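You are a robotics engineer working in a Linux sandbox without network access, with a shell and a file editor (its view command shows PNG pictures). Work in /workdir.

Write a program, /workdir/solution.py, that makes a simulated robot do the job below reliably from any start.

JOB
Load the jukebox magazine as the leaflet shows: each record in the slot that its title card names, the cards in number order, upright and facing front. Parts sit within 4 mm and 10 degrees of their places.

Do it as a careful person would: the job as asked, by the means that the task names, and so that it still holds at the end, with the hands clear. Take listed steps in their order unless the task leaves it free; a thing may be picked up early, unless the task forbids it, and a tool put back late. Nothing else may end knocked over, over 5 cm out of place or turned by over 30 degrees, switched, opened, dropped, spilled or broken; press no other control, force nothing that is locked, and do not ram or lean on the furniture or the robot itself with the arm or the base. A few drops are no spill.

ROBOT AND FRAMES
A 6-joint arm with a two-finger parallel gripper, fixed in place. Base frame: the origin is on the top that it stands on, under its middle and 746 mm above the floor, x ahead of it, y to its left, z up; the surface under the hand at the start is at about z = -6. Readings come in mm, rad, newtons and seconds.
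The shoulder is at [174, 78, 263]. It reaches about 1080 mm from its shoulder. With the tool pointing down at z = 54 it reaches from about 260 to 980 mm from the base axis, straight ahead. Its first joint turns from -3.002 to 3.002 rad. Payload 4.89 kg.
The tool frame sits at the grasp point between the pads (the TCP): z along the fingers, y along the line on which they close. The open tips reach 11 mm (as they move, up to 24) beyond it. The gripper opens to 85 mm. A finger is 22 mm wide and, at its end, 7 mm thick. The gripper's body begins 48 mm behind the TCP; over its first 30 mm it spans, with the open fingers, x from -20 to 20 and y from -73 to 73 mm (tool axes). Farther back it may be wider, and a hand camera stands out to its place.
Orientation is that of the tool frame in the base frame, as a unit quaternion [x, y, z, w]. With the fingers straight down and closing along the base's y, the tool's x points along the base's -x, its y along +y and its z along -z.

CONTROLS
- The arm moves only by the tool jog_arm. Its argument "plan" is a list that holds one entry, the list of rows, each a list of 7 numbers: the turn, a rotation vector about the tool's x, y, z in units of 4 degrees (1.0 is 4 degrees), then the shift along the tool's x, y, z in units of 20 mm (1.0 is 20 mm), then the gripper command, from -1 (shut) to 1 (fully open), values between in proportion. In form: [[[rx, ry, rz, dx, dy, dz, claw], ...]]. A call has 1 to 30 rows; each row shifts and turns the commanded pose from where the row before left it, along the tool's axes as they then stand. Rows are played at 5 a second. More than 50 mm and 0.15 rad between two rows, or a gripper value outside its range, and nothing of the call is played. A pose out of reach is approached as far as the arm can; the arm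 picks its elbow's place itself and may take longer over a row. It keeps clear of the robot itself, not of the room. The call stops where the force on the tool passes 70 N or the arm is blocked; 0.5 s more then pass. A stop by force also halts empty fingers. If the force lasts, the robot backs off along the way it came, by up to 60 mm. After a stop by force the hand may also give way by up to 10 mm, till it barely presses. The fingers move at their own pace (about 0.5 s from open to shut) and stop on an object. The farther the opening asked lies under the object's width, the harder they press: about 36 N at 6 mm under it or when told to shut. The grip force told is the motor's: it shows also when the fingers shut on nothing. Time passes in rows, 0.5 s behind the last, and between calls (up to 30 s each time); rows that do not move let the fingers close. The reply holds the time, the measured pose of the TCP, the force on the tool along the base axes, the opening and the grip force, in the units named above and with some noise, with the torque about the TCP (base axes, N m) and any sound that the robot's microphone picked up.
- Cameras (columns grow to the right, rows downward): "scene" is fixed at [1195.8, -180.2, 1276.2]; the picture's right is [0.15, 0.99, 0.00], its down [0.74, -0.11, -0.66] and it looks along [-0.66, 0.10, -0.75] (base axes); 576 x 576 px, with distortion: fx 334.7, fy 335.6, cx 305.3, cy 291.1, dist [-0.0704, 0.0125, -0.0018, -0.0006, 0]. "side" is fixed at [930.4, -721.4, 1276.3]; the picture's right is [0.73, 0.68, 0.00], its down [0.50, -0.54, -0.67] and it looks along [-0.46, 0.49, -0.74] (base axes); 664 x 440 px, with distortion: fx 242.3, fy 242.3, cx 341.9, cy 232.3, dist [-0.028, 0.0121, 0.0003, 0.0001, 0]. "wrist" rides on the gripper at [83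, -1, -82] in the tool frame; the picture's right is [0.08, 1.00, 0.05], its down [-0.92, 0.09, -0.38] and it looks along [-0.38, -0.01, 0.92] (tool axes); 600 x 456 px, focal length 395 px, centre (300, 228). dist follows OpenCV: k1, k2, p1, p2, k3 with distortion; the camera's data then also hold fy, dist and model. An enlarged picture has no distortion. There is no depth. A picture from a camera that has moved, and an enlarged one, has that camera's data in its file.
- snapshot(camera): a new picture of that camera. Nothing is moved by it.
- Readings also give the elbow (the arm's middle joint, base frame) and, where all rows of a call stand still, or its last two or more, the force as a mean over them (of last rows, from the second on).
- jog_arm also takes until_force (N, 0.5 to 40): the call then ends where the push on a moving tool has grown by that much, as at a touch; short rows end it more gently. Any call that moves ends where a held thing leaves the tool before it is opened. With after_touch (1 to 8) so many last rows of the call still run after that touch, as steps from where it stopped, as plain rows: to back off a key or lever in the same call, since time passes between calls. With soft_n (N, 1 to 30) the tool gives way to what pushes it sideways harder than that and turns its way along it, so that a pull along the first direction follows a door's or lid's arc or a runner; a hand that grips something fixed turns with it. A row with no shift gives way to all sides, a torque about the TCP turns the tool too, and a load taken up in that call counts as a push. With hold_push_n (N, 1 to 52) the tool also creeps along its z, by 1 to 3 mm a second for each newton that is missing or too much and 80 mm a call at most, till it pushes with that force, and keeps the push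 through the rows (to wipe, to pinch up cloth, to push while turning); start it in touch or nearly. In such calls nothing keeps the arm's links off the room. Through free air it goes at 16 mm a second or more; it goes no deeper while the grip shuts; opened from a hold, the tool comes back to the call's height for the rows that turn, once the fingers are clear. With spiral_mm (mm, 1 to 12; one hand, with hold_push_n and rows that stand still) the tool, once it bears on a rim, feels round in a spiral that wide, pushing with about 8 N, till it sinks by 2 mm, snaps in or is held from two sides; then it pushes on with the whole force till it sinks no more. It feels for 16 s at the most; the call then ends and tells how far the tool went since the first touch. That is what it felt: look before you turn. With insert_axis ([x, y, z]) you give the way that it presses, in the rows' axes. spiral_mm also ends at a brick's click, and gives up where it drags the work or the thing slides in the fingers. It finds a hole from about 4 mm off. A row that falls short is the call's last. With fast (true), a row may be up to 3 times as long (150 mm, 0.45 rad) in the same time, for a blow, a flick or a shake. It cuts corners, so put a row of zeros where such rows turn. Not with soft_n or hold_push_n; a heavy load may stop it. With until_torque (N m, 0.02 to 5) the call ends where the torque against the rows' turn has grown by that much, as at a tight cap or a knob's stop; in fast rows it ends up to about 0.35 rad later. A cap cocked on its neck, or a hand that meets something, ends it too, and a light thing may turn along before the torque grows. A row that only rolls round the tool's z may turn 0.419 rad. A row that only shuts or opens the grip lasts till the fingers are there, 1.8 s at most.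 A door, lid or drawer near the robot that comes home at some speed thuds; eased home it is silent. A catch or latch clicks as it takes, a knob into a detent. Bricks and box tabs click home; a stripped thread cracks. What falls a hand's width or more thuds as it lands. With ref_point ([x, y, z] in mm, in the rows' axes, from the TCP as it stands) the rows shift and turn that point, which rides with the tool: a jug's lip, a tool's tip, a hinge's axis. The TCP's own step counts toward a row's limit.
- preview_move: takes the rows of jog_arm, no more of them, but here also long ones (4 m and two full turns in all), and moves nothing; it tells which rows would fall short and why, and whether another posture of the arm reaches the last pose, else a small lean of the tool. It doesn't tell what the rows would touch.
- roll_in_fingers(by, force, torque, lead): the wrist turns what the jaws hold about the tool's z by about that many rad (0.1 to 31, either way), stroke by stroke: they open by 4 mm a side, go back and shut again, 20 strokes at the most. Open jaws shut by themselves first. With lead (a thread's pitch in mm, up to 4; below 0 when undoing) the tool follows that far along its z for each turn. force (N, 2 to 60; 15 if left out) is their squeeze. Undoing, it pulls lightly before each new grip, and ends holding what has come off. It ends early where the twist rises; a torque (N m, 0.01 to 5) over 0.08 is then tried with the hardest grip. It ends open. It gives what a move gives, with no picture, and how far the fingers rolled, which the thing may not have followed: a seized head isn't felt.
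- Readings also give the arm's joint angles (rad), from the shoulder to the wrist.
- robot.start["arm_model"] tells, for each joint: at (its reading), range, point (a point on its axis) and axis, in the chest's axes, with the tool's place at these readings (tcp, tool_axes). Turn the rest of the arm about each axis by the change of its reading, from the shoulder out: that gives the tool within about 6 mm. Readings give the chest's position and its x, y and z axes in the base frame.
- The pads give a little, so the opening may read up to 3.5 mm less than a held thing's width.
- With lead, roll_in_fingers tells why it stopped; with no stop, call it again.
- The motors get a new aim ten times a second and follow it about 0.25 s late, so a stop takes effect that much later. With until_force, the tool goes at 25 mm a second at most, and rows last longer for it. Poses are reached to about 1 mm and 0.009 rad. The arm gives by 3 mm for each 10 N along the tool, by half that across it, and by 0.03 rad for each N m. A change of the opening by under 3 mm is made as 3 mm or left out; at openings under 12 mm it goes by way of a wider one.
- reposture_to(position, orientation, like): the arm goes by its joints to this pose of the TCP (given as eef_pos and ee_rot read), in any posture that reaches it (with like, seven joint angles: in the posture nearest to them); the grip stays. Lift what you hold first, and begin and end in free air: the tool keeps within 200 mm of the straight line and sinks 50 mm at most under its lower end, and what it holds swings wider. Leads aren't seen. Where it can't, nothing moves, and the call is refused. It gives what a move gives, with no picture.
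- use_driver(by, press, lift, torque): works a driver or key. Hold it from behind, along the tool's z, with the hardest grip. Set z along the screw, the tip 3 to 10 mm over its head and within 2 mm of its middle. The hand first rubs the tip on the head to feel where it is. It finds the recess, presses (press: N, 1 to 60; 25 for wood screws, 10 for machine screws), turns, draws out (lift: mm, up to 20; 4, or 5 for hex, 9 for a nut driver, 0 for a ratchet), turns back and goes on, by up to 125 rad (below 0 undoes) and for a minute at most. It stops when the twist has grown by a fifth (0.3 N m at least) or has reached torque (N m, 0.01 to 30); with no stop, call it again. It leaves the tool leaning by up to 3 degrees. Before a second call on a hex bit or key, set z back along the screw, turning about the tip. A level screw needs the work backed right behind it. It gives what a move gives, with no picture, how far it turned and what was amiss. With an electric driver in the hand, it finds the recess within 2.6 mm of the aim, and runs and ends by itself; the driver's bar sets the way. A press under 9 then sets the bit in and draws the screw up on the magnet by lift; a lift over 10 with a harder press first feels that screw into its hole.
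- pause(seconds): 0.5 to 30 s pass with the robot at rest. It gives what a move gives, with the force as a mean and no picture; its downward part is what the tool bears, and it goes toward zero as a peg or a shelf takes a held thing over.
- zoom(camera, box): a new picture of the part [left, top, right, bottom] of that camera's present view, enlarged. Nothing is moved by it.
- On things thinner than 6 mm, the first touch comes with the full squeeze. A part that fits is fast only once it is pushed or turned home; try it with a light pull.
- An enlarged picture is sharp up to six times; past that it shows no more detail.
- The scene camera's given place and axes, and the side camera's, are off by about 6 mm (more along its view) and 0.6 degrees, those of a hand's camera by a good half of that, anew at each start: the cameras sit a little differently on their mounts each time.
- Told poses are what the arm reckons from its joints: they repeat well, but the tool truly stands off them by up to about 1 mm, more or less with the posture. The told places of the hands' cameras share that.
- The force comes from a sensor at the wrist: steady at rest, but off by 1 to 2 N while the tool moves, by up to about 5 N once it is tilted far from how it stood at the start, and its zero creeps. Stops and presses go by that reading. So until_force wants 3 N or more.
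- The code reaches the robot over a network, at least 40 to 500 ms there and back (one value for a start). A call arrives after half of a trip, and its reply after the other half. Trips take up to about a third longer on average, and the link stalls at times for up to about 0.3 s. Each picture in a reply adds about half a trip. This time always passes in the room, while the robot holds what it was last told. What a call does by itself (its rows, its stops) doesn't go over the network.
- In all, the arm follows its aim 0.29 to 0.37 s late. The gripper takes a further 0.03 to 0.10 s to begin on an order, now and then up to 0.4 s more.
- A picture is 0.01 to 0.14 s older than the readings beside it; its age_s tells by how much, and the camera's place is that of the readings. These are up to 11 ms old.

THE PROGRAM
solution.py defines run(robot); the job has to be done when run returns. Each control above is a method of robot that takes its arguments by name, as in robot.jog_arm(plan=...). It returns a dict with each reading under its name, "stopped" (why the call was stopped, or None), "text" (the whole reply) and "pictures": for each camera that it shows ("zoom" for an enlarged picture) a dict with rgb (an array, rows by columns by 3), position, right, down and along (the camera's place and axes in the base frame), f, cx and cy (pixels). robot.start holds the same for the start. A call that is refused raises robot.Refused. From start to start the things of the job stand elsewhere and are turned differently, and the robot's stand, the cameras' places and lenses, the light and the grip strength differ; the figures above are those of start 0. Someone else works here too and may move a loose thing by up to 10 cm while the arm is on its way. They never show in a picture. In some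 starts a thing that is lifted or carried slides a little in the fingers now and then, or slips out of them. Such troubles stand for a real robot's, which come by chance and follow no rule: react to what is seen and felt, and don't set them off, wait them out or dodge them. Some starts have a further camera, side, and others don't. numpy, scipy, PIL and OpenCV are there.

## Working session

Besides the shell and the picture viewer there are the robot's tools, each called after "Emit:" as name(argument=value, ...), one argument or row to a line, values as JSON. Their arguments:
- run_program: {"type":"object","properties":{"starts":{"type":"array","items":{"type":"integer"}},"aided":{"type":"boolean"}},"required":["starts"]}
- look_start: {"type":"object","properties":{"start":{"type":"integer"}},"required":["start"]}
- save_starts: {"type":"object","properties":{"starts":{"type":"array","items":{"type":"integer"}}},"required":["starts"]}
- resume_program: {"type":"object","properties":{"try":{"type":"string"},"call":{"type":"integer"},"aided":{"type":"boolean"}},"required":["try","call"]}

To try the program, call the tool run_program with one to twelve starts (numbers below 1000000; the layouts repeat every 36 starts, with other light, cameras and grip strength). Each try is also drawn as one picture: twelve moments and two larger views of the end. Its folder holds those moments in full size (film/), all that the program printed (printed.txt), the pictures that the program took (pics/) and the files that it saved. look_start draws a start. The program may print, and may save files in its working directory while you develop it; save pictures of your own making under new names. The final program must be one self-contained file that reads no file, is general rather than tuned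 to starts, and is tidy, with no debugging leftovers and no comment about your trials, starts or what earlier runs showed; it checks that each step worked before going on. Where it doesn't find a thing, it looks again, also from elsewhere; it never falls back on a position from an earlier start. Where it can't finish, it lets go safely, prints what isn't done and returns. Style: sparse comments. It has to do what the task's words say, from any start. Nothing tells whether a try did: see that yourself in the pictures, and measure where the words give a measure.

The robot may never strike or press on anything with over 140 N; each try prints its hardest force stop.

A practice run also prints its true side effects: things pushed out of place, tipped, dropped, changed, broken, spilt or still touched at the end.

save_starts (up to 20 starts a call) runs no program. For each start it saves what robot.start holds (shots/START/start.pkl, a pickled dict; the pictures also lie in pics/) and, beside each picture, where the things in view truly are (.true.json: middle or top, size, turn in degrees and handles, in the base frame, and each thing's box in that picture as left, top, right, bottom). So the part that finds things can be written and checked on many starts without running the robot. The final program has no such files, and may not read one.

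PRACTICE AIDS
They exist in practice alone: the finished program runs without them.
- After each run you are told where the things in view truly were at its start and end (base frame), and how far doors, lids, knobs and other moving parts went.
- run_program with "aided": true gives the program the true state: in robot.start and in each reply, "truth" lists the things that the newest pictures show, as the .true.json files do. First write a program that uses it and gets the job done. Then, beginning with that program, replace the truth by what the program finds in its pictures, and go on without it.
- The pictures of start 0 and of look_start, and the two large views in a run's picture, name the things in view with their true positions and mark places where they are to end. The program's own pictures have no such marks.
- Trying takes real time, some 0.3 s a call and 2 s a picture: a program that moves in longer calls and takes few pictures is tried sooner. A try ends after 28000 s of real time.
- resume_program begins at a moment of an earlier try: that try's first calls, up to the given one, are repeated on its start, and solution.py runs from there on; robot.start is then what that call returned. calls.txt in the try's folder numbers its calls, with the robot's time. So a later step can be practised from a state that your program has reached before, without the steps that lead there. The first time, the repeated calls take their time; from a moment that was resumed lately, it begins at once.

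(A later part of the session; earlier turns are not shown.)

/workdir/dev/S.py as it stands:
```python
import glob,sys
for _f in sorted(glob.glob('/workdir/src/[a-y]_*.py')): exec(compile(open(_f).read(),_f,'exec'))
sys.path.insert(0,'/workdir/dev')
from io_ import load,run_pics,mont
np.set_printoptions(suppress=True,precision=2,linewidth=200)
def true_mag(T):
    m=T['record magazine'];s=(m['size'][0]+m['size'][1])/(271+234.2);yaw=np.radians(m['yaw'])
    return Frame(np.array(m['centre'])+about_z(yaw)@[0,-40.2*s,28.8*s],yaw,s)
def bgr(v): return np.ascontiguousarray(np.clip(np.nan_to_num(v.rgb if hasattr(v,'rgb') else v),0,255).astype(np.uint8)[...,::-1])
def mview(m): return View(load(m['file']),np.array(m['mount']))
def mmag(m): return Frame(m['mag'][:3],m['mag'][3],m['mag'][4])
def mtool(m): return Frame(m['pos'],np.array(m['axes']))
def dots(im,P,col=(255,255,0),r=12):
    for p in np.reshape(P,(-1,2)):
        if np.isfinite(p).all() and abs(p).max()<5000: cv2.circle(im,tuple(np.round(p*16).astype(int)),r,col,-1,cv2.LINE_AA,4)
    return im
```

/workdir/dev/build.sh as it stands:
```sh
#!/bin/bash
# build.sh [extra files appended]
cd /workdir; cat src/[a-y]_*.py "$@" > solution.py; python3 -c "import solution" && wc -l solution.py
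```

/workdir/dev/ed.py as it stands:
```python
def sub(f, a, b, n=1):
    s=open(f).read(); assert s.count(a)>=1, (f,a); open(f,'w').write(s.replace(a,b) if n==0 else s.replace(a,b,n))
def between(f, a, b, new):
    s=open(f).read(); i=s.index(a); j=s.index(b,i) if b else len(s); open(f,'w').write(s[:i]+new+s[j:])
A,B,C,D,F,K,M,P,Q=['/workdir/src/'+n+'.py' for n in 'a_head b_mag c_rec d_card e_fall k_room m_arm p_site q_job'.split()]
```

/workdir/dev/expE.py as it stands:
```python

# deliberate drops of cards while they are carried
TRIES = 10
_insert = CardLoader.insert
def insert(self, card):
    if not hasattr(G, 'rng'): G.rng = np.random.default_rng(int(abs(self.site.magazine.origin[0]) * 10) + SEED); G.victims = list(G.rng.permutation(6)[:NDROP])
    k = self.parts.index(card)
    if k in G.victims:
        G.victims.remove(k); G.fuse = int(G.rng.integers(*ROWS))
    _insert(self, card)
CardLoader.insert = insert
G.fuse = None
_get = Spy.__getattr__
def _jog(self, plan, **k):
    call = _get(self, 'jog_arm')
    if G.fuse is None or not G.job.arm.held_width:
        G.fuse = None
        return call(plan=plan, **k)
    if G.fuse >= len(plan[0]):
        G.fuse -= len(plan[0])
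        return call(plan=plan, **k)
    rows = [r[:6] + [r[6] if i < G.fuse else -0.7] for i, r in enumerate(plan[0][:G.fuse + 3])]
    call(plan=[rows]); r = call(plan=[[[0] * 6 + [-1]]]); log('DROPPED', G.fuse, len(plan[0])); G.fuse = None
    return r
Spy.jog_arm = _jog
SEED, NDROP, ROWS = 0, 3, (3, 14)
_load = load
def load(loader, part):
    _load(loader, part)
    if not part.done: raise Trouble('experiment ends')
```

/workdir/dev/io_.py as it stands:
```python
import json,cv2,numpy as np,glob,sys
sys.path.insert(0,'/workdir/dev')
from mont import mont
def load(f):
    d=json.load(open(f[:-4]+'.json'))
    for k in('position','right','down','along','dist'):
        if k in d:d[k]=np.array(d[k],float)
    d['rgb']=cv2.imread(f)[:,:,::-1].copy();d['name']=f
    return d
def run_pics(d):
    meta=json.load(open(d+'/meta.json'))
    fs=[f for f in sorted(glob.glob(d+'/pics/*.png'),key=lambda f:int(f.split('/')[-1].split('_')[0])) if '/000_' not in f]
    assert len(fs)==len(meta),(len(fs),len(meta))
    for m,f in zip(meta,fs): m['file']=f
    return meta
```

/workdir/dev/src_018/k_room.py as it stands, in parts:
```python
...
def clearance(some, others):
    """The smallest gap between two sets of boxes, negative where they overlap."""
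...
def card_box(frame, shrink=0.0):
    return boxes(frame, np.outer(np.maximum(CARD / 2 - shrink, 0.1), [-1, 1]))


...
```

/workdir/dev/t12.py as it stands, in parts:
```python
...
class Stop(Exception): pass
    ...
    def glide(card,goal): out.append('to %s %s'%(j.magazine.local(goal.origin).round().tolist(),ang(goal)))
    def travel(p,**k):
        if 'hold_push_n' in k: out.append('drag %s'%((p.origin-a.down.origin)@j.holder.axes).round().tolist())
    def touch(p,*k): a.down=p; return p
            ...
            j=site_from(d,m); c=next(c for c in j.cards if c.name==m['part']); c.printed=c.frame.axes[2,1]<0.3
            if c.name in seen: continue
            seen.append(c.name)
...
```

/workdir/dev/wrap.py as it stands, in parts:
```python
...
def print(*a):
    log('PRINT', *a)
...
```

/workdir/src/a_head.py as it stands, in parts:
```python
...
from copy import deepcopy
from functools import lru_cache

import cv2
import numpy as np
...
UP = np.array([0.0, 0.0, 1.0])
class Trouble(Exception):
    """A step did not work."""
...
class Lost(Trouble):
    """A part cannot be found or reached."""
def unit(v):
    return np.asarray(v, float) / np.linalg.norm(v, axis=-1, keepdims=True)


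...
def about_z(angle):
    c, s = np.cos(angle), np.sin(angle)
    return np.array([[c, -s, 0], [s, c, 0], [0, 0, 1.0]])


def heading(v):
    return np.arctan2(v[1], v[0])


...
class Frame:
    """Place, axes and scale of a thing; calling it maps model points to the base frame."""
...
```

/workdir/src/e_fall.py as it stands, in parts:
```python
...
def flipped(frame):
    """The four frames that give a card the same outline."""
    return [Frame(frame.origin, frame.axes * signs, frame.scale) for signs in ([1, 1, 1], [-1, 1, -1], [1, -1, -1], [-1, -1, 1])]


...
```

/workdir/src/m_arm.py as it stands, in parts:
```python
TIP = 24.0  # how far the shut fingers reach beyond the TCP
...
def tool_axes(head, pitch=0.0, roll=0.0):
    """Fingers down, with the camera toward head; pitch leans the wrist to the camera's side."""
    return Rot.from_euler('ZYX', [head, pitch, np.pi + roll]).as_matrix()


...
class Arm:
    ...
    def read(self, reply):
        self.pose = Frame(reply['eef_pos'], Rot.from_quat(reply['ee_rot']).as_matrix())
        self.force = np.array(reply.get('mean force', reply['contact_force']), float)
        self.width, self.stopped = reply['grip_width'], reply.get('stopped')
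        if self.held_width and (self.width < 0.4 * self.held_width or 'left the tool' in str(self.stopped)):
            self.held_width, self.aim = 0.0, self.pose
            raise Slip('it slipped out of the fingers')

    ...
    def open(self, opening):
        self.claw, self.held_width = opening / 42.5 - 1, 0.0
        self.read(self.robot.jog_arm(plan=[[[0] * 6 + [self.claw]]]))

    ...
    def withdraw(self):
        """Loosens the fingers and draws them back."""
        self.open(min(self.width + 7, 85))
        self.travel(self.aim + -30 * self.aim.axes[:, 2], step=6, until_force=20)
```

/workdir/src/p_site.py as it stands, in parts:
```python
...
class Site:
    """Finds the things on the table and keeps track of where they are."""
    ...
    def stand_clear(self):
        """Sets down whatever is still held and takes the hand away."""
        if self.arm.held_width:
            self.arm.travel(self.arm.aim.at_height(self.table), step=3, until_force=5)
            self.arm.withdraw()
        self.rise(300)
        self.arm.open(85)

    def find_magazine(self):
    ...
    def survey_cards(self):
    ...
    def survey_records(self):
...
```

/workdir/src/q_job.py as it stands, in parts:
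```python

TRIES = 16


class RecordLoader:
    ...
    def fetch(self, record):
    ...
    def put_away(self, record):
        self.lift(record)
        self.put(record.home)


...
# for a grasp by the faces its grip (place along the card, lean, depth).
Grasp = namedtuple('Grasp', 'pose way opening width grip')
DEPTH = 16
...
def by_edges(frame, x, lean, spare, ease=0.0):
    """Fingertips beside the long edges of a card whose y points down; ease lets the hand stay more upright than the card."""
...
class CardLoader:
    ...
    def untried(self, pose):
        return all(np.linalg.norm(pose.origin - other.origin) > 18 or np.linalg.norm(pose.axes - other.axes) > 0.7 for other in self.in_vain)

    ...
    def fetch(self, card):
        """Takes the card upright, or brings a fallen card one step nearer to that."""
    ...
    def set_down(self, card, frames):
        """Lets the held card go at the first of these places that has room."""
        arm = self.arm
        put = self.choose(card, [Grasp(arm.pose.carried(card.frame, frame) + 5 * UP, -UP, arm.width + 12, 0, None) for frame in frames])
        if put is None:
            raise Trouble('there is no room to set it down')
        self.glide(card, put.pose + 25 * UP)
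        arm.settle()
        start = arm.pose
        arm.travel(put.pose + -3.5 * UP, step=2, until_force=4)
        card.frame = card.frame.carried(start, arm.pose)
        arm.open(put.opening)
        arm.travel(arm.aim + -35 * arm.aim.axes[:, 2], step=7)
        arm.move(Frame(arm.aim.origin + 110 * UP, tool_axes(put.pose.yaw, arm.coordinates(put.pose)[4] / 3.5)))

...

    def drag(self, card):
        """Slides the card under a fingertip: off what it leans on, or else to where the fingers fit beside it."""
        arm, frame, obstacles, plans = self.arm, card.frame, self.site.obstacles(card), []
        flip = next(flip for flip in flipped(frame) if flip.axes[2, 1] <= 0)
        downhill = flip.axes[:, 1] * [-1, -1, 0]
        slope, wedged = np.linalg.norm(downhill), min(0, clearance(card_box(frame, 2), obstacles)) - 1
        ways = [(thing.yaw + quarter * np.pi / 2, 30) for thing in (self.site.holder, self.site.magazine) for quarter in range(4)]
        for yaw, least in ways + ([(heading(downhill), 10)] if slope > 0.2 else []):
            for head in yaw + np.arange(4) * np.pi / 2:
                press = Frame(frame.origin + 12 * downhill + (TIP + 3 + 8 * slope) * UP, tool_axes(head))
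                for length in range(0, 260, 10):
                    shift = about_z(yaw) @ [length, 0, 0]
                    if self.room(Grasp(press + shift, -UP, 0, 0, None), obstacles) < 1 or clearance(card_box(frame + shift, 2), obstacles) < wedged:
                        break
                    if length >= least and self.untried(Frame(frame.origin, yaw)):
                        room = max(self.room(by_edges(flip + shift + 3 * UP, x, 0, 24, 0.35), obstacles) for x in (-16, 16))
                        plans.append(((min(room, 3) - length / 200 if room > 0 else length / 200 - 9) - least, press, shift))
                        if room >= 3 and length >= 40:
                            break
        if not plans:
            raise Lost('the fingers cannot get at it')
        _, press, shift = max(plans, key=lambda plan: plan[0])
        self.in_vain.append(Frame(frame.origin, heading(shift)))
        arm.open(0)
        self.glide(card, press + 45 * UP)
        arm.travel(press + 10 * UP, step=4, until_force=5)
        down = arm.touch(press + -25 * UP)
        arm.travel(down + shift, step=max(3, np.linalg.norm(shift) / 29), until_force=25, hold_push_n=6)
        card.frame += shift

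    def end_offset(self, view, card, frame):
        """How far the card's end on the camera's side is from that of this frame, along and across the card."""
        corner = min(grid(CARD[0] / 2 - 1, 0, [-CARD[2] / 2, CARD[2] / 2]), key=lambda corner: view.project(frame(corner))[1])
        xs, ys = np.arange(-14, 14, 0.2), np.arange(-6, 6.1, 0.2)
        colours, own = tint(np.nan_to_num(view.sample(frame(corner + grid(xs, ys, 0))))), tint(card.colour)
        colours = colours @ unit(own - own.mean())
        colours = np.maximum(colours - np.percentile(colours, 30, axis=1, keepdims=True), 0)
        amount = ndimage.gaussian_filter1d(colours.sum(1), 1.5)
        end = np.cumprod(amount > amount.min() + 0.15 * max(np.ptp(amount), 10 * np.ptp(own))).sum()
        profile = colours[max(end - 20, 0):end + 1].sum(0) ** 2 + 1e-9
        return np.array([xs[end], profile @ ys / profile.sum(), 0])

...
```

```bash
cd /workdir && grep -E "held|lowered|press|CHECK.*card|FINAL.*card|refit insert|MOVED" runs/019_start1/log.txt | sed -n '/CHECK green/,$p' | sed -E 's/ +/ /g' | cut -c1-140 | grep -v "CHECK.*True" | head -24; python3 - <<'E'
exec(open('/workdir/dev/S.py').read())
ms=run_pics('runs/019_start3')
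k=[i for i,m in enumerate(ms) if m['tag'].endswith('inspect_card') and m['part']=='yellow card']
print(len(k))
ims=[cv2.resize(cv2.imread(ms[k[i]]['file']),(400,304)) for i in (-21,-20,-19)]
cv2.imwrite('dev/m1.png',np.hstack(ims))
E
```

```text
 803.0 held [-0.4 0.4] true [0.9 1.4 0.2] 2
 814.5 held [1. 0.2] true [0.4 0.2 0.8] 0
 822.4 press [0.4 0.7 7.4] [ 0.2 -0.4 -0.1]
 824.6 lowered True [ 0.1 -0.4 0.2] inhand [-13.9 0. 25.1] tilt 0
 835.3 CHECK blue card False sup 0.54 [ 367.4 -106.7 -9.5] [0. 0. 1.3] true [ 0.3 -2.9 0.2] tilt 12 yaw -0
 896.7 held [0.8 0.3] true [-0.1 0.1 -0.3] 1
 904.6 press [ 0.4 -0.3 10.1] [ 3.1 -0. 4.4]
 909.1 press [1. 0.4 7.6] [0.9 0.3 2.9]
 911.1 lowered True [1. 0.4 1.5] inhand [-14. 0.1 25.5] tilt 1
 942.4 held [1.2 0.6] true [ 0.4 -0.3 0.2] 0
 950.9 press [-0.1 0.1 3.8] [-0.1 0.3 0.7]
 952.4 lowered True [-0. -0. 0.7] inhand [14.2 -0.1 27. ] tilt 0
 982.6 held [0.6 0.4] true [ 0.2 0. -0.3] 0
 990.6 press [-0.3 0.1 9.4] [1.7 0.3 4.5]
 994.5 lowered True [ 1. -0.1 0.4] inhand [13.5 -0.3 25.4] tilt 0
1005.0 CHECK purple card False sup 0.54 [137.4 26.6 -1.5] [-0.3 -0.1 1.4] true [ 0.3 -3.2 0.2] tilt 12 yaw -0
1065.7 held [0.6 0.3] true [0.5 0.1 0.2] 0
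1072.9 lowered True [ 0.3 -0.1 0.6] inhand [13.3 0.4 25.6] tilt 0
1130.8 FINAL red card True true [-0.6 -0.4 0.2] tilt 0 yaw 1
1130.8 FINAL yellow card True true [-0.1 1.9 0.2] tilt 5 yaw 1
1130.8 FINAL green card True true [-0.5 0.7 0.2] tilt 0 yaw 1
1130.8 FINAL blue card True true [ 0.6 -0.1 0.2] tilt 0 yaw -0
1130.8 FINAL orange card True true [0.2 0.2 0.2] tilt 0 yaw -0
1130.8 FINAL purple card True true [-0.8 1.2 0.2] tilt 3 yaw 1
45
```

View /workdir/dev/m1.png

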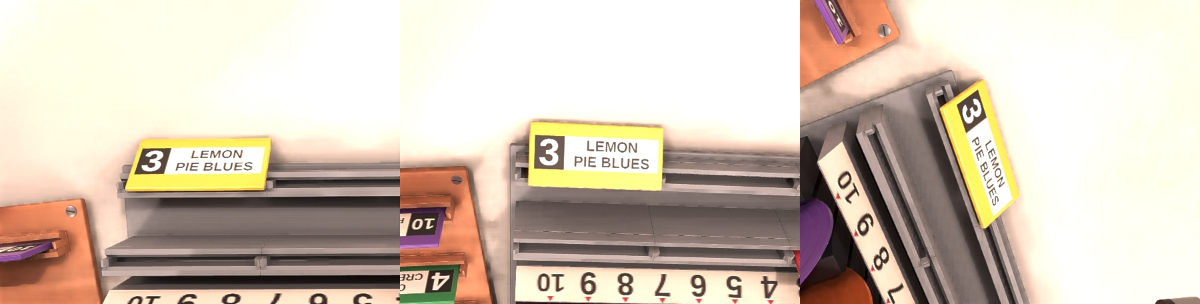

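```bash
cd /workdir && grep -vE "refit|inspect|chose None|out of reach" runs/019_start3/log.txt | sed -n '/STAND/,$p' | sed -E 's/ +/ /g; s/home\[[^]]*\]//' | cut -c1-190 | sed -n 3,11p; export OMP_NUM_THREADS=1; sed -i 's/            if c.name in seen: continue/            if seen.count(c.name)>5: continue/' dev/t12.py; python3 dev/t12.py runs/019_start3 | tail -5; head -c 600 runs/019_start3/calls.txt | head -3; ls runs/019_start3
```

```text
 504.8 LOCATED yellow card printed H [-172.4 -90.2 49.3] up [-9.8 -2.1 0. ] err [-0.6 -1.3 -0.1] at [ 99.3 -72.7 -10.7]  tilt 90 yaw 90
 507.7 chose (12, 168) [160.4 48.4 -18.1] 20 [-13. -0.7 16. ]
 522.2 took 3.7 3.0 [-3.1 1.5 1. ] inhand [ 6.8 -0.5 37.3] tilt 90
 522.2 REGRIP
 539.9 held [ 1.2 -0.6] true [ 1.8 -0.6 -0.3] 2
 543.1 took 3.7 3.0 [-0.2 0.1 0.8] inhand [16. -0.1 27.9] tilt 0
 546.4 STOP load/load/insert/insert/move/travel/_jog stopped in row 13: the held thing left the tool; the commanded pose is now the measured one
 546.4 PRINT yellow card: it slipped out of the fingers
 574.6 LOCATED yellow card printed H [-209.8 -96. 12.6] up [ 0. -7.9 -6.2] err [-0.9 -0.9 -0.5] at [ 62.3 -82.4 -46.9]  tilt 127 yaw -178
_start3 yell [-172.  -90.   49.] [-10.  -2.   0.] grab [160, 48, -18] [-13.0, -0.7, 16.0] regrip 0s
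_start3 yell [-210.  -96.   13.] [ 0. -8. -6.] to [63.0, -89.0, 24.0] [-93, 0, 0] drag [-14.0, -250.0, 0.0] 8s
_start3 yell [-210.  -97.   13.] [-0. -8. -6.] to [63.0, -90.0, 24.0] [-93, 0, 0] drag [-1.0, -20.0, 0.0] 9s
_start3 yell [-189.  -93.   14.] [ 0. -7. -7.] to [84.0, -86.0, 27.0] [-96, 0, 0] drag [-24.0, -249.0, 0.0] 9s
_start3 yell [-188.  -93.   15.] [ 0. -7. -7.] to [84.0, -85.0, 27.0] [-95, 0, 0] drag [-22.0, -249.0, 0.0] 10s
1 1.7 s jog_arm
2 8.5 s jog_arm
3 9.8 s jog_arm
calls.txt
film
film.png
log.txt
meta.json
pics
printed.txt
solution.py
```

```bash
cd /workdir && python3 - <<'E'
exec(open('/workdir/dev/ed.py').read())
between(Q,"    def drag(self, card):","    def end_offset",'''    def drags(self, card):
        """Ways to slide the card off what it leans on, or to where the fingers fit beside it: merit, pose, shift."""
        frame, obstacles = min(flipped(card.frame), key=lambda flip: flip.axes[2, 1]), self.site.obstacles(card)
        downhill = frame.axes[:, 1] * [-1, -1, 0]
        slope, wedged = np.linalg.norm(downhill), min(0, clearance(card_box(frame, 2), obstacles)) - 1
        ways = [(thing.yaw + quarter * np.pi / 2, 30) for thing in (self.site.holder, self.site.magazine) for quarter in range(4)]
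        for (yaw, least), quarter in product(ways + [(heading(downhill), 10)] * int(slope > 0.2), range(4)):
            press = Frame(frame.origin + 8 * downhill + (TIP + 3 + 10 * slope) * UP, tool_axes(yaw + quarter * np.pi / 2))
            for length in range(0, 200 if self.untried(Frame(frame.origin, yaw)) else 0, 10):
                shift = about_z(yaw) @ [length, 0, 0]
                if self.room(Grasp(press + shift, -UP), obstacles) < 1 or clearance(card_box(frame + shift, 2), obstacles) < wedged:
                    break
                room = max(clearance(card_box(frame + shift), obstacles[1:]) - 30,
                           *(self.room(by_edges(frame + shift + 3 * UP, x, 0, 24, 0.35), obstacles) for x in (-16, 16)))
                if length >= least:
                    yield (min(room, 3) - length / 200 if room > 0 else length / 200 - 9) - least, press, shift
                if room >= 3 and length >= 40:
                    break

    def drag(self, card):
        """Slides the card under a fingertip, at first slowly, so that the tip can follow it down a slope."""
        arm, (_, press, shift) = self.arm, max(self.drags(card), key=lambda drag: drag[0], default=(0, None, None))
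        if press is None:
            raise Lost('the fingers cannot get at it')
        self.in_vain.append(Frame(card.frame.origin, heading(shift)))
        arm.open(0)
        self.glide(card, press + 45 * UP)
        arm.travel(press + 10 * UP, step=4, until_force=5)
        down, length = arm.touch(press + -25 * UP), np.linalg.norm(shift)
        stops = np.r_[np.arange(1, min(length, 22)), np.linspace(min(length, 22), length, 8)]
        arm.travel(*(down + stop * unit(shift) for stop in stops), until_force=25, hold_push_n=8)
        card.frame += shift

''')
sub(Q,"Grasp = namedtuple('Grasp', 'pose way opening width grip')","Grasp = namedtuple('Grasp', 'pose way opening width grip', defaults=(0, 0, None))")
sub(Q,"-UP, arm.width + 12, 0, None)","-UP, arm.width + 12)")
sub(A,'from functools import lru_cache\n','from functools import lru_cache\nfrom itertools import product\n')
between(Q,"def load(loader, part):",None,'''def load(loader, part):
    """Works on a part until it is seen in its place; tells whether it had to be handled."""
    arm, handled = loader.arm, False
    for _ in range(TRIES):
        try:
            if part.done:
                loader.check(part)
            if not (part.done or part.known or arm.held_width):
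                loader.locate(part)
            part.known = False
            if not (part.done or arm.held_width):
                handled = True
                loader.fetch(part)
            if arm.held_width > 10:
                loader.put_away(part)
            elif arm.held_width:
                loader.insert(part)
                loader.check(part)
            if part.done:
                break
        except Lost as trouble:
            print(f'{part.name}: {trouble}')
            break
        except (Trouble, arm.robot.Refused) as trouble:
            print(f'{part.name}: {trouble}')
            if isinstance(trouble, Slip):
                part.frame += (arm.pose.origin - part.frame.origin) * [1, 1, 0]
            if not arm.held_width:
                arm.withdraw()
    if arm.held_width:
        loader.put_away(part)
    return handled


def run(robot):
    site = Site(robot)
    try:
        site.find_magazine()
        site.survey_cards()
        site.survey_records()
        steps = [(loader, part) for loader in (RecordLoader(site), CardLoader(site)) for part in loader.parts]
        for _ in range(ROUNDS):
            if not any([load(loader, part) for loader, part in steps]):
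                break
    except (Trouble, robot.Refused) as trouble:
        print(f'The job is not finished: {trouble}')
    for part in site.records + site.cards:
        if not part.done:
            print(f'Not done: the {part.name} is not in its place')
    try:
        site.stand_clear()
    except (Trouble, robot.Refused) as trouble:
        print(f'The hand is not clear: {trouble}')
''')
sub(Q,"TRIES = 16\n","TRIES = 16\nROUNDS = 3\n")
sub('/workdir/dev/expE.py',"    _load(loader, part)\n    if not part.done: raise Trouble('experiment ends')\n","    r = _load(loader, part)\n    if not part.done: raise Trouble('experiment ends')\n    return r\n")
E
export OMP_NUM_THREADS=1; python3 dev/t12.py runs/019_start3 runs/019_start0 | grep drag; cat > dev/expF.py <<'E'

TRIES = 10
_load = load
def load(loader, part):
    r = _load(loader, part)
    if not part.done: raise Trouble('experiment ends')
    return r
E
dev/build.sh dev/wrap.py dev/expF.py
```

```text
1515 solution.py
Traceback (most recent call last):
  File "/workdir/dev/t12.py", line 27, in <module>
    print(d[-7:],c.name[:4],j.holder.local(c.frame.origin).round(),(c.frame.axes[2]*10).round(),plan(j,c))
                                                                                                ~~~~^^^^^
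  File "/workdir/dev/t12.py", line 16, in plan
    try: L.fetch(c)
         ~~~~~~~^^^
  File "/workdir/src/q_job.py", line 180, in fetch
    self.drag(card)
    ~~~~~~~~~^^^^^^
  File "/workdir/src/q_job.py", line 242, in drag
    arm.travel(*(down + stop * unit(shift) for stop in stops), until_force=25, hold_push_n=8)
    ~~~~~~~~~~^^^^^^^^^^^^^^^^^^^^^^^^^^^^^^^^^^^^^^^^^^^^^^^^^^^^^^^^^^^^^^^^^^^^^^^^^^^^^^^
TypeError: plan.<locals>.travel() takes 1 positional argument but 29 were given
```

Emit:
run_program(
  starts=[15,16,17,19,20,22,23,24,25,26,27,28],
  aided=true,
)

```text
start 15: the program ran to its end; ended at 706 s after 429 calls; force stops 0; side effects: none; picture: runs/020_start15/film.png
truly, at the start (base frame, mm): red record middle [710.0, -279.0, 102.0], turned 139.0 degrees; red title card middle [344.0, 48.0, 25.0], turned 139.0 degrees; yellow record middle [816.0, -206.0, 102.0], turned 139.0 degrees; yellow title card middle [339.0, 205.0, 25.0], turned 139.0 degrees; green record middle [640.0, -327.0, 102.0], turned 139.0 degrees; green title card middle [382.0, 91.0, 25.0], turned 139.0 degrees; blue record middle [745.0, -255.0, 102.0], turned 139.0 degrees; blue title card middle [263.0, 120.0, 25.0], turned 139.0 degrees; orange record middle [675.0, -303.0, 102.0], turned 139.0 degrees; orange title card middle [301.0, 162.0, 25.0], turned 139.0 degrees; purple record middle [780.0, -231.0, 102.0], turned 139.0 degrees; purple title card middle [419.0, 134.0, 25.0], turned 139.0 degrees; record magazine middle [525.0, -81.0, 30.0], turned 139.0 degrees; magazine leaflet middle [327.0, -343.0, 127.0], turned 142.0 degrees
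truly, at the end (base frame, mm): red record middle [577.0, -190.0, 102.0], turned 49.0 degrees; red title card middle [637.0, -90.0, 52.0], turned 139.0 degrees; yellow record middle [541.0, -158.0, 102.0], turned 49.0 degrees; yellow title card middle [569.0, -30.0, 52.0], turned 139.0 degrees; green record middle [523.0, -143.0, 102.0], turned 49.0 degrees; green title card middle [501.0, 30.0, 52.0], turned 139.0 degrees; blue record middle [486.0, -110.0, 102.0], turned 49.0 degrees; blue title card middle [666.0, -60.0, 27.0], turned 139.0 degrees; orange record middle [445.0, -74.0, 102.0], turned 49.0 degrees; orange title card middle [597.0, 1.0, 27.0], turned 139.0 degrees; purple record middle [410.0, -43.0, 102.0], turned 48.0 degrees; purple title card middle [530.0, 62.0, 27.0], turned 139.0 degrees; record magazine middle [525.0, -81.0, 30.0], turned 139.0 degrees

start 16: the program ran to its end; ended at 631 s after 382 calls; force stops 0; side effects: none; picture: runs/020_start16/film.png
truly, at the start (base frame, mm): red record middle [735.0, -456.0, 100.0], turned 128.0 degrees; red title card middle [434.0, -66.0, 24.0], turned 128.0 degrees; yellow record middle [850.0, -404.0, 100.0], turned 128.0 degrees; yellow title card middle [457.0, 87.0, 24.0], turned 128.0 degrees; green record middle [657.0, -490.0, 100.0], turned 128.0 degrees; green title card middle [478.0, -32.0, 24.0], turned 128.0 degrees; blue record middle [773.0, -438.0, 100.0], turned 128.0 degrees; blue title card middle [368.0, 17.0, 24.0], turned 128.0 degrees; orange record middle [696.0, -473.0, 100.0], turned 128.0 degrees; orange title card middle [412.0, 52.0, 24.0], turned 128.0 degrees; purple record middle [812.0, -421.0, 100.0], turned 128.0 degrees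; purple title card middle [522.0, 3.0, 24.0], turned 128.0 degrees; record magazine middle [588.0, -227.0, 29.0], turned 128.0 degrees; magazine leaflet middle [318.0, -293.0, 137.0], turned 129.0 degrees
truly, at the end (base frame, mm): red record middle [620.0, -344.0, 100.0], turned 38.0 degrees; red title card middle [698.0, -256.0, 50.0], turned 128.0 degrees; yellow record middle [590.0, -305.0, 100.0], turned 38.0 degrees; yellow title card middle [640.0, -186.0, 51.0], turned 128.0 degrees; green record middle [574.0, -285.0, 100.0], turned 38.0 degrees; green title card middle [585.0, -116.0, 51.0], turned 128.0 degrees; blue record middle [544.0, -247.0, 100.0], turned 38.0 degrees; blue title card middle [730.0, -231.0, 26.0], turned 128.0 degrees; orange record middle [514.0, -208.0, 100.0], turned 38.0 degrees; orange title card middle [674.0, -160.0, 26.0], turned 128.0 degrees; purple record middle [483.0, -170.0, 100.0], turned 38.0 degrees; purple title card middle [618.0, -91.0, 26.0], turned 128.0 degrees; record magazine middle [588.0, -227.0, 29.0], turned 128.0 degrees

start 17: the program ran to its end; ended at 628 s after 415 calls; force stops 0; side effects: none; picture: runs/020_start17/film.png
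truly, at the start (base frame, mm): red record middle [683.0, -316.0, 96.0], turned 130.0 degrees; red title card middle [371.0, 70.0, 25.0], turned 130.0 degrees; yellow record middle [788.0, -265.0, 96.0], turned 130.0 degrees; yellow title card middle [388.0, 212.0, 25.0], turned 130.0 degrees; green record middle [612.0, -349.0, 96.0], turned 130.0 degrees; green title card middle [411.0, 103.0, 25.0], turned 130.0 degrees; blue record middle [718.0, -299.0, 96.0], turned 130.0 degrees; blue title card middle [308.0, 146.0, 25.0], turned 130.0 degrees; orange record middle [647.0, -333.0, 96.0], turned 130.0 degrees; orange title card middle [348.0, 179.0, 25.0], turned 130.0 degrees; purple record middle [753.0, -282.0, 96.0], turned 130.0 degrees; purple title card middle [451.0, 137.0, 25.0], turned 130.0 degrees; record magazine middle [526.0, -95.0, 30.0], turned 133.0 degrees; magazine leaflet middle [343.0, -327.0, 135.0], turned 134.0 degrees
truly, at the end (base frame, mm): red record middle [564.0, -200.0, 96.0], turned 43.0 degrees; red title card middle [630.0, -114.0, 50.0], turned 132.0 degrees; yellow record middle [535.0, -168.0, 96.0], turned 43.0 degrees; yellow title card middle [573.0, -52.0, 50.0], turned 133.0 degrees; green record middle [518.0, -149.0, 96.0], turned 43.0 degrees; green title card middle [517.0, 9.0, 50.0], turned 133.0 degrees; blue record middle [487.0, -116.0, 96.0], turned 43.0 degrees; blue title card middle [658.0, -88.0, 27.0], turned 133.0 degrees; orange record middle [457.0, -82.0, 96.0], turned 43.0 degrees; orange title card middle [600.0, -28.0, 27.0], turned 133.0 degrees; purple record middle [427.0, -50.0, 96.0], turned 42.0 degrees; purple title card middle [544.0, 34.0, 27.0], turned 133.0 degrees; record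 magazine middle [526.0, -95.0, 30.0], turned 133.0 degrees

start 19: the program ran to its end; ended at 567 s after 387 calls; force stops 0; side effects: none; picture: runs/020_start19/film.png
truly, at the start (base frame, mm): red record middle [685.0, -302.0, 96.0], turned 136.0 degrees; red title card middle [332.0, 40.0, 20.0], turned 136.0 degrees; yellow record middle [791.0, -235.0, 96.0], turned 136.0 degrees; yellow title card middle [332.0, 194.0, 20.0], turned 136.0 degrees; green record middle [614.0, -347.0, 96.0], turned 136.0 degrees; green title card middle [370.0, 81.0, 20.0], turned 136.0 degrees; blue record middle [721.0, -280.0, 96.0], turned 136.0 degrees; blue title card middle [255.0, 113.0, 20.0], turned 136.0 degrees; orange record middle [649.0, -325.0, 96.0], turned 136.0 degrees; orange title card middle [293.0, 154.0, 20.0], turned 136.0 degrees; purple record middle [756.0, -257.0, 96.0], turned 136.0 degrees; purple title card middle [409.0, 121.0, 20.0], turned 136.0 degrees
truly, at the end (base frame, mm): red record middle [555.0, -207.0, 96.0], turned 46.0 degrees; red title card middle [618.0, -112.0, 47.0], turned 136.0 degrees; yellow record middle [521.0, -175.0, 96.0], turned 46.0 degrees; yellow title card middle [553.0, -49.0, 47.0], turned 136.0 degrees; green record middle [502.0, -157.0, 96.0], turned 47.0 degrees; green title card middle [488.0, 12.0, 47.0], turned 137.0 degrees; blue record middle [466.0, -123.0, 96.0], turned 46.0 degrees; blue title card middle [648.0, -81.0, 22.0], turned 136.0 degrees; orange record middle [431.0, -89.0, 96.0], turned 47.0 degrees; orange title card middle [583.0, -18.0, 22.0], turned 136.0 degrees; purple record middle [394.0, -54.0, 96.0], turned 46.0 degrees; purple title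 card middle [517.0, 42.0, 22.0], turned 137.0 degrees; record magazine middle [507.0, -98.0, 25.0], turned 136.0 degrees

start 20: the program ran to its end; ended at 587 s after 388 calls; force stops 0; side effects: none; picture: runs/020_start20/film.png
truly, at the start (base frame, mm): red record middle [791.0, -221.0, 90.0], turned 140.0 degrees; red title card middle [414.0, 100.0, 18.0], turned 140.0 degrees; yellow record middle [889.0, -149.0, 90.0], turned 140.0 degrees; yellow title card middle [405.0, 247.0, 18.0], turned 140.0 degrees; green record middle [726.0, -268.0, 90.0], turned 140.0 degrees; green title card middle [449.0, 141.0, 18.0], turned 140.0 degrees; blue record middle [823.0, -198.0, 90.0], turned 140.0 degrees; blue title card middle [336.0, 165.0, 18.0], turned 140.0 degrees; orange record middle [758.0, -245.0, 90.0], turned 140.0 degrees; orange title card middle [371.0, 206.0, 18.0], turned 140.0 degrees; purple record middle [856.0, -173.0, 90.0], turned 140.0 degrees; purple title card middle [483.0, 182.0, 18.0], turned 140.0 degrees; record magazine middle [594.0, -34.0, 22.0], turned 136.0 degrees
truly, at the end (base frame, mm): red record middle [639.0, -138.0, 90.0], turned 46.0 degrees; red title card middle [700.0, -47.0, 43.0], turned 136.0 degrees; yellow record middle [607.0, -107.0, 90.0], turned 47.0 degrees; yellow title card middle [638.0, 12.0, 43.0], turned 136.0 degrees; green record middle [588.0, -90.0, 90.0], turned 46.0 degrees; green title card middle [576.0, 71.0, 43.0], turned 136.0 degrees; blue record middle [554.0, -58.0, 90.0], turned 46.0 degrees; blue title card middle [728.0, -18.0, 20.0], turned 136.0 degrees; orange record middle [520.0, -25.0, 90.0], turned 46.0 degrees; orange title card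 middle [665.0, 41.0, 20.0], turned 136.0 degrees; purple record middle [486.0, 7.0, 90.0], turned 46.0 degrees; purple title card middle [603.0, 100.0, 20.0], turned 136.0 degrees; record magazine middle [594.0, -34.0, 22.0], turned 136.0 degrees

start 22: the program ran to its end; ended at 730 s after 418 calls; force stops 0; side effects: jm card2 on the floor; picture: runs/020_start22/film.png
truly, at the start (base frame, mm): red record middle [304.0, -816.0, 104.0], turned 90.0 degrees; red title card middle [307.0, -326.0, 25.0], turned 90.0 degrees; yellow record middle [429.0, -848.0, 104.0], turned 90.0 degrees; yellow title card middle [423.0, -217.0, 25.0], turned 90.0 degrees; green record middle [219.0, -795.0, 104.0], turned 90.0 degrees; green title card middle [365.0, -326.0, 25.0], turned 90.0 degrees; blue record middle [346.0, -827.0, 104.0], turned 90.0 degrees; blue title card middle [307.0, -216.0, 25.0], turned 90.0 degrees; orange record middle [261.0, -805.0, 104.0], turned 90.0 degrees; orange title card middle [365.0, -217.0, 25.0], turned 90.0 degrees; purple record middle [388.0, -837.0, 104.0], turned 90.0 degrees; purple title card middle [423.0, -327.0, 25.0], turned 90.0 degrees
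truly, at the end (base frame, mm): red record middle [271.0, -658.0, 104.0], turned -6.0 degrees; red title card middle [389.0, -651.0, 53.0], turned 84.0 degrees; yellow record middle [276.0, -610.0, 104.0], turned -7.0 degrees; yellow title card middle [400.0, -559.0, 53.0], turned 84.0 degrees; green record middle [279.0, -583.0, 104.0], turned -6.0 degrees; green title card middle [1471.0, 970.0, -742.0], turned 90.0 degrees; blue record middle [285.0, -531.0, 104.0], turned -7.0 degrees; blue title card middle [307.0, -216.0, 25.0], turned 90.0 degrees; orange record middle [291.0, -481.0, 104.0], turned -7.0 degrees; orange title card middle [365.0, -217.0, 25.0], turned 90.0 degrees; purple record middle [297.0, -433.0, 104.0], turned -6.0 degrees; purple title card middle [423.0, -327.0, 25.0], turned 90.0 degrees

start 23: the program ran to its end; ended at 667 s after 393 calls; force stops 0; side effects: none; picture: runs/020_start23/film.png
truly, at the start (base frame, mm): red record middle [775.0, -359.0, 107.0], turned 134.0 degrees; red title card middle [439.0, -4.0, 27.0], turned 134.0 degrees; yellow record middle [890.0, -294.0, 107.0], turned 134.0 degrees; yellow title card middle [448.0, 159.0, 27.0], turned 134.0 degrees; green record middle [698.0, -403.0, 107.0], turned 134.0 degrees; green title card middle [482.0, 37.0, 27.0], turned 134.0 degrees; blue record middle [813.0, -338.0, 107.0], turned 134.0 degrees; blue title card middle [362.0, 77.0, 27.0], turned 134.0 degrees; orange record middle [736.0, -381.0, 107.0], turned 134.0 degrees; orange title card middle [405.0, 118.0, 27.0], turned 134.0 degrees; purple record middle [852.0, -315.0, 107.0], turned 134.0 degrees; purple title card middle [525.0, 78.0, 27.0], turned 134.0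 degrees
truly, at the end (base frame, mm): red record middle [655.0, -259.0, 107.0], turned 41.0 degrees; red title card middle [731.0, -165.0, 55.0], turned 131.0 degrees; yellow record middle [622.0, -221.0, 107.0], turned 41.0 degrees; yellow title card middle [670.0, -92.0, 55.0], turned 131.0 degrees; green record middle [604.0, -200.0, 107.0], turned 41.0 degrees; green title card middle [607.0, -22.0, 55.0], turned 131.0 degrees; blue record middle [571.0, -161.0, 107.0], turned 41.0 degrees; blue title card middle [764.0, -136.0, 29.0], turned 131.0 degrees; orange record middle [535.0, -119.0, 107.0], turned 41.0 degrees; orange title card middle [702.0, -63.0, 29.0], turned 131.0 degrees; purple record middle [503.0, -83.0, 107.0], turned 41.0 degrees; purple title card middle [640.0, 6.0, 29.0], turned 131.0 degrees; record magazine middle [616.0, -138.0, 32.0], turned 131.0 degrees

start 24: the program ran to its end; ended at 645 s after 392 calls; force stops 0; side effects: none; picture: runs/020_start24/film.png
truly, at the start (base frame, mm): red record middle [685.0, -194.0, 98.0], turned 141.0 degrees; red title card middle [305.0, 120.0, 23.0], turned 141.0 degrees; yellow record middle [784.0, -119.0, 98.0], turned 141.0 degrees; yellow title card middle [293.0, 271.0, 23.0], turned 141.0 degrees; green record middle [620.0, -243.0, 98.0], turned 141.0 degrees; green title card middle [340.0, 163.0, 23.0], turned 141.0 degrees; blue record middle [719.0, -168.0, 98.0], turned 141.0 degrees; blue title card middle [224.0, 186.0, 23.0], turned 141.0 degrees; orange record middle [653.0, -218.0, 98.0], turned 141.0 degrees; orange title card middle [259.0, 228.0, 23.0], turned 141.0 degrees; purple record middle [751.0, -144.0, 98.0], turned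 141.0 degrees; purple title card middle [374.0, 206.0, 23.0], turned 141.0 degrees; magazine leaflet middle [372.0, -302.0, 127.0], turned 144.0 degrees; record magazine middle [498.0, -13.0, 28.0], turned 135.0 degrees
truly, at the end (base frame, mm): red record middle [543.0, -122.0, 98.0], turned 45.0 degrees; red title card middle [606.0, -29.0, 49.0], turned 135.0 degrees; yellow record middle [509.0, -88.0, 98.0], turned 45.0 degrees; yellow title card middle [545.0, 34.0, 49.0], turned 135.0 degrees; green record middle [492.0, -71.0, 98.0], turned 45.0 degrees; green title card middle [482.0, 96.0, 49.0], turned 135.0 degrees; blue record middle [458.0, -37.0, 98.0], turned 45.0 degrees; blue title card middle [635.0, 0.0, 25.0], turned 135.0 degrees; orange record middle [424.0, -3.0, 98.0], turned 45.0 degrees; orange title card middle [573.0, 63.0, 25.0], turned 135.0 degrees; purple record middle [390.0, 30.0, 98.0], turned 45.0 degrees; purple title card middle [510.0, 123.0, 25.0], turned 135.0 degrees; record magazine middle [498.0, -13.0, 28.0], turned 135.0 degrees

start 25: the program ran to its end; ended at 586 s after 394 calls; force stops 0; side effects: none; picture: runs/020_start25/film.png
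truly, at the start (base frame, mm): red record middle [775.0, -376.0, 94.0], turned 134.0 degrees; red title card middle [437.0, -13.0, 24.0], turned 134.0 degrees; yellow record middle [877.0, -318.0, 94.0], turned 134.0 degrees; yellow title card middle [444.0, 130.0, 24.0], turned 134.0 degrees; green record middle [708.0, -414.0, 94.0], turned 134.0 degrees; green title card middle [475.0, 23.0, 24.0], turned 134.0 degrees; blue record middle [810.0, -356.0, 94.0], turned 134.0 degrees; blue title card middle [369.0, 58.0, 24.0], turned 134.0 degrees; orange record middle [742.0, -395.0, 94.0], turned 134.0 degrees; orange title card middle [407.0, 94.0, 24.0], turned 134.0 degrees; purple record middle [843.0, -337.0, 94.0], turned 134.0 degrees; purple title card middle [512.0, 59.0, 24.0], turned 134.0 degrees
truly, at the end (base frame, mm): red record middle [642.0, -280.0, 94.0], turned 42.0 degrees; red title card middle [708.0, -198.0, 48.0], turned 132.0 degrees; yellow record middle [614.0, -249.0, 94.0], turned 42.0 degrees; yellow title card middle [653.0, -136.0, 48.0], turned 132.0 degrees; green record middle [599.0, -233.0, 94.0], turned 42.0 degrees; green title card middle [599.0, -73.0, 48.0], turned 132.0 degrees; blue record middle [567.0, -197.0, 94.0], turned 42.0 degrees; blue title card middle [737.0, -173.0, 25.0], turned 132.0 degrees; orange record middle [538.0, -164.0, 94.0], turned 42.0 degrees; orange title card middle [683.0, -110.0, 25.0], turned 132.0 degrees; purple record middle [505.0, -128.0, 94.0], turned 42.0 degrees; purple title card middle [626.0, -50.0, 25.0], turned 132.0 degrees; record magazine middle [607.0, -177.0, 28.0], turned 132.0 degrees; magazine leaflet middle [427.0, -339.0, 132.0], turned 135.0 degrees

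start 26: the program ran to its end; ended at 640 s after 375 calls; force stops 0; side effects: none; picture: runs/020_start26/film.png
truly, at the start (base frame, mm): red record middle [688.0, -459.0, 93.0], turned 129.0 degrees; red title card middle [380.0, -68.0, 23.0], turned 129.0 degrees; yellow record middle [792.0, -410.0, 93.0], turned 129.0 degrees; yellow title card middle [399.0, 72.0, 23.0], turned 129.0 degrees; green record middle [618.0, -491.0, 93.0], turned 129.0 degrees; green title card middle [420.0, -36.0, 23.0], turned 129.0 degrees; blue record middle [722.0, -443.0, 93.0], turned 129.0 degrees; blue title card middle [319.0, 7.0, 23.0], turned 129.0 degrees; orange record middle [653.0, -475.0, 93.0], turned 129.0 degrees; orange title card middle [359.0, 39.0, 23.0], turned 129.0 degrees; purple record middle [757.0, -426.0, 93.0], turned 129.0 degrees; purple title card middle [460.0, -4.0, 23.0], turned 129.0 degrees; magazine leaflet middle [292.0, -355.0, 131.0], turned 135.0 degrees; record magazine middle [540.0, -239.0, 28.0], turned 124.0 degrees
truly, at the end (base frame, mm): red record middle [561.0, -346.0, 93.0], turned 34.0 degrees; red title card middle [636.0, -273.0, 47.0], turned 124.0 degrees; yellow record middle [536.0, -310.0, 93.0], turned 34.0 degrees; yellow title card middle [590.0, -206.0, 47.0], turned 124.0 degrees; green record middle [523.0, -291.0, 93.0], turned 34.0 degrees; green title card middle [545.0, -137.0, 47.0], turned 124.0 degrees; blue record middle [499.0, -255.0, 93.0], turned 34.0 degrees; blue title card middle [669.0, -251.0, 25.0], turned 124.0 degrees; orange record middle [473.0, -218.0, 93.0], turned 34.0 degrees; orange title card middle [621.0, -185.0, 25.0], turned 124.0 degrees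; purple record middle [447.0, -179.0, 93.0], turned 34.0 degrees; purple title card middle [575.0, -117.0, 25.0], turned 124.0 degrees; record magazine middle [540.0, -239.0, 28.0], turned 124.0 degrees

start 27: the program ran to its end; ended at 685 s after 435 calls; force stops 0; side effects: none; picture: runs/020_start27/film.png
truly, at the start (base frame, mm): red record middle [803.0, 311.0, 91.0], turned -180.0 degrees; red title card middle [309.0, 314.0, 18.0], turned -180.0 degrees; yellow record middle [832.0, 429.0, 91.0], turned -180.0 degrees; yellow title card middle [206.0, 422.0, 18.0], turned -180.0 degrees; green record middle [783.0, 232.0, 91.0], turned -180.0 degrees; green title card middle [308.0, 368.0, 18.0], turned -180.0 degrees; blue record middle [812.0, 351.0, 91.0], turned -180.0 degrees; blue title card middle [206.0, 314.0, 18.0], turned -180.0 degrees; orange record middle [793.0, 272.0, 91.0], turned -180.0 degrees; orange title card middle [206.0, 368.0, 18.0], turned -180.0 degrees; purple record middle [822.0, 391.0, 91.0], turned -180.0 degrees; purple title card middle [308.0, 423.0, 18.0], turned -180.0 degrees; record magazine middle [544.0, 339.0, 23.0], turned 172.0 degrees; magazine leaflet middle [520.0, 52.0, 119.0], turned -172.0 degrees
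truly, at the end (base frame, mm): red record middle [643.0, 279.0, 91.0], turned 82.0 degrees; red title card middle [640.0, 390.0, 43.0], turned 172.0 degrees; yellow record middle [596.0, 286.0, 91.0], turned 82.0 degrees; yellow title card middle [554.0, 404.0, 43.0], turned 172.0 degrees; green record middle [573.0, 289.0, 91.0], turned 82.0 degrees; green title card middle [469.0, 416.0, 43.0], turned 172.0 degrees; blue record middle [527.0, 296.0, 91.0], turned 82.0 degrees; blue title card middle [646.0, 430.0, 20.0], turned 172.0 degrees; orange record middle [480.0, 303.0, 91.0], turned 82.0 degrees; orange title card middle [559.0, 441.0, 20.0], turned 172.0 degrees; purple record middle [433.0, 310.0, 91.0], turned 82.0 degrees; purple title card middle [474.0, 454.0, 20.0], turned 172.0 degrees; record magazine middle [544.0, 339.0, 23.0], turned 172.0 degrees

start 28: the program ran to its end; ended at 588 s after 403 calls; force stops 0; side effects: none; picture: runs/020_start28/film.png
truly, at the start (base frame, mm): red record middle [235.0, -835.0, 97.0], turned 86.0 degrees; red title card middle [276.0, -345.0, 21.0], turned 86.0 degrees; yellow record middle [355.0, -875.0, 97.0], turned 86.0 degrees; yellow title card middle [397.0, -248.0, 21.0], turned 86.0 degrees; green record middle [155.0, -808.0, 97.0], turned 86.0 degrees; green title card middle [332.0, -349.0, 21.0], turned 86.0 degrees; blue record middle [275.0, -848.0, 97.0], turned 86.0 degrees; blue title card middle [284.0, -239.0, 21.0], turned 86.0 degrees; orange record middle [195.0, -822.0, 97.0], turned 86.0 degrees; orange title card middle [341.0, -243.0, 21.0], turned 86.0 degrees; purple record middle [315.0, -862.0, 97.0], turned 86.0 degrees; purple title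 card middle [388.0, -354.0, 21.0], turned 86.0 degrees; magazine leaflet middle [-18.0, -567.0, 119.0], turned 89.0 degrees; record magazine middle [281.0, -568.0, 26.0], turned 86.0 degrees
truly, at the end (base frame, mm): red record middle [226.0, -673.0, 97.0], turned -4.0 degrees; red title card middle [342.0, -663.0, 47.0], turned 86.0 degrees; yellow record middle [230.0, -625.0, 97.0], turned -4.0 degrees; yellow title card middle [349.0, -573.0, 47.0], turned 86.0 degrees; green record middle [232.0, -601.0, 97.0], turned -4.0 degrees; green title card middle [354.0, -483.0, 47.0], turned 86.0 degrees; blue record middle [236.0, -552.0, 97.0], turned -5.0 degrees; blue title card middle [383.0, -666.0, 23.0], turned 86.0 degrees; orange record middle [240.0, -501.0, 97.0], turned -4.0 degrees; orange title card middle [388.0, -577.0, 23.0], turned 86.0 degrees; purple record middle [243.0, -454.0, 97.0], turned -5.0 degrees; purple title card middle [395.0, -487.0, 23.0], turned 86.0 degrees; record magazine middle [281.0, -568.0, 26.0], turned 86.0 degrees
```

```bash
cd /workdir; dev/ls.sh runs/020_*; grep -vE "refit|out of reach" runs/020_start22/log.txt | sed -n '/LOAD green card/,$p' | sed -E 's/ +/ /g; s/home\[[^]]*\]//' | cut -c1-190 | head -12
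```

```text
== 020_start15 705.9 s ok max 2.3mm 6deg
== 020_start16 631.0 s ok max 2.4mm 6deg
== 020_start17 628.0 s ok max 2.8mm 5deg
   oraC: CHECK-ora @PD(-286,-64,29|0,-1,10 e0)
   purC: CHECK-ora @PD(-286,-64,29|0,-1,10 e0)
== 020_start19 567.0 s ok max 1.9mm 5deg
== 020_start20 586.9 s ok max 2.0mm 6deg
== 020_start22 730.2 s NOT DONE ['green car', 'blue card', 'orange ca', 'purple ca'] max 1839.9mm 6deg
   greC: "slip" @(-131,-288,1|0,10,-0 e1) STAND @(-175,-86,52|-10,-0,-0 e2) LAY "slip" "it was not found again" "experiment ends"
== 020_start23 667.3 s ok max 2.5mm 6deg
== 020_start24 645.3 s ok max 1.5mm 5deg
== 020_start25 586.0 s ok max 2.6mm 6deg
== 020_start26 639.8 s ok max 2.6mm 6deg
== 020_start27 684.6 s ok max 1.8mm 6deg
   purR: "slip" @P(-574,-17,101|0,-0,10 e1)
   oraC: "slip" @P(52,-1,27|0,0,10 e1)
== 020_start28 588.0 s ok max 2.2mm 6deg
 381.6 LOAD green card
 384.6 chose (0, 2) [-0.2 5.5 0.2] 20 [-13.3 0.1 16. ]
 394.4 took 3.2 3.0 [-0.8 -1. -0.1] inhand [15.2 0.2 26.6] tilt 1
 397.3 STOP load/load/insert/move/travel stopped in row 12: the held thing left the tool; the commanded pose is now the measured one
 397.3 PRINT green card: it slipped out of the fingers
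 416.1 inspect [-142.6 -148. ] 0.00
 436.1 inspect [-132.8 -287.6] 1.00
 444.8 LOCATED green card H [-131.3 -288. 1.4] up [ 0. 10. -0.] err [-0.6 0. 0. ] at [ 165.3 -262. -58.5]  tilt 90 yaw 66
 447.7 chose (1, 2) [60.9 0. 0. ] 52 None
 459.0 took 40.4 40.1 [-0.5 0.6 3.9] inhand [-27.3 0.1 21.3] tilt 90
 459.0 STAND
 459.0 chose (2, 24) [ 85.1 -83.1 -1.3] 52 None
```

```bash
cd /workdir && grep -vE "refit|out of reach" runs/020_start22/log.txt | sed -n '/LOAD green card/,$p' | sed -E 's/ +/ /g; s/home\[[^]]*\]//' | cut -c1-190 | sed -n 13,24p; grep "CHECK orange card" runs/020_start17/log.txt | cut -c1-150; python3 - <<'E'
exec(open('/workdir/dev/S.py').read())
ms=run_pics('runs/020_start22')
k=[i for i,m in enumerate(ms) if m['tag'].endswith('grab') and m['part']=='green card']
i=k[2]
ims=[cv2.resize(cv2.imread(ms[j]['file']),(300,228)) for j in (i-4,i-3,i-2,i)]
cv2.imwrite('dev/m1.png',np.hstack(ims))
for j in range(i,i+8): print(ms[j]['truth']['green title card']['centre'],end=' ')
E
```

```text
 491.1 inspect [-175. -80.8] 0.75
 511.5 inspect [-52. -35.] 0.51
 525.0 inspect [ 52. -35.] 0.00
 540.4 inspect [-52. 35.] 0.00
 555.7 inspect [52. 35.] 0.00
 585.1 LOCATED green card H [-175.3 -86.2 51.7] up [-10. -0. -0.] err [ 0.2 -0.1 2.1] at [100. -66.3 -10.4]  tilt 90 yaw -90
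 588.1 chose None None None None
 588.1 chose (12, 672) [173.4 49.9 -0.1] 20 [-13. -0.7 16. ]
 603.6 took 3.2 3.0 [-1.9 -0.2 1.2] inhand [ 9.3 0.5 36.9] tilt 90
 603.6 LAY
 603.6 chose (12, 64) [ 10.2 -39.1 -15.5] 15 None
 615.8 NOTE heard: thud
 498.3 CHECK orange card False sup 0.79 [ 0.   0.3 -0. ] [-0.4  0.1 -0.4] true [-1.4  1.1  0. ] tilt 5 yaw 0
 600.5 CHECK orange card False sup 0.77 [ 0.   0.3 -0. ] [-0.4  0.  -0.4] true [-1.3  1.1  0. ] tilt 5 yaw 0
[456.0, -457.0, 49.0] [1471.0, 970.0, -742.0] [1471.0, 970.0, -742.0] [1471.0, 970.0, -742.0] [1471.0, 970.0, -742.0] [1471.0, 970.0, -742.0] [1471.0, 970.0, -742.0] [1471.0, 970.0, -742.0] 
```

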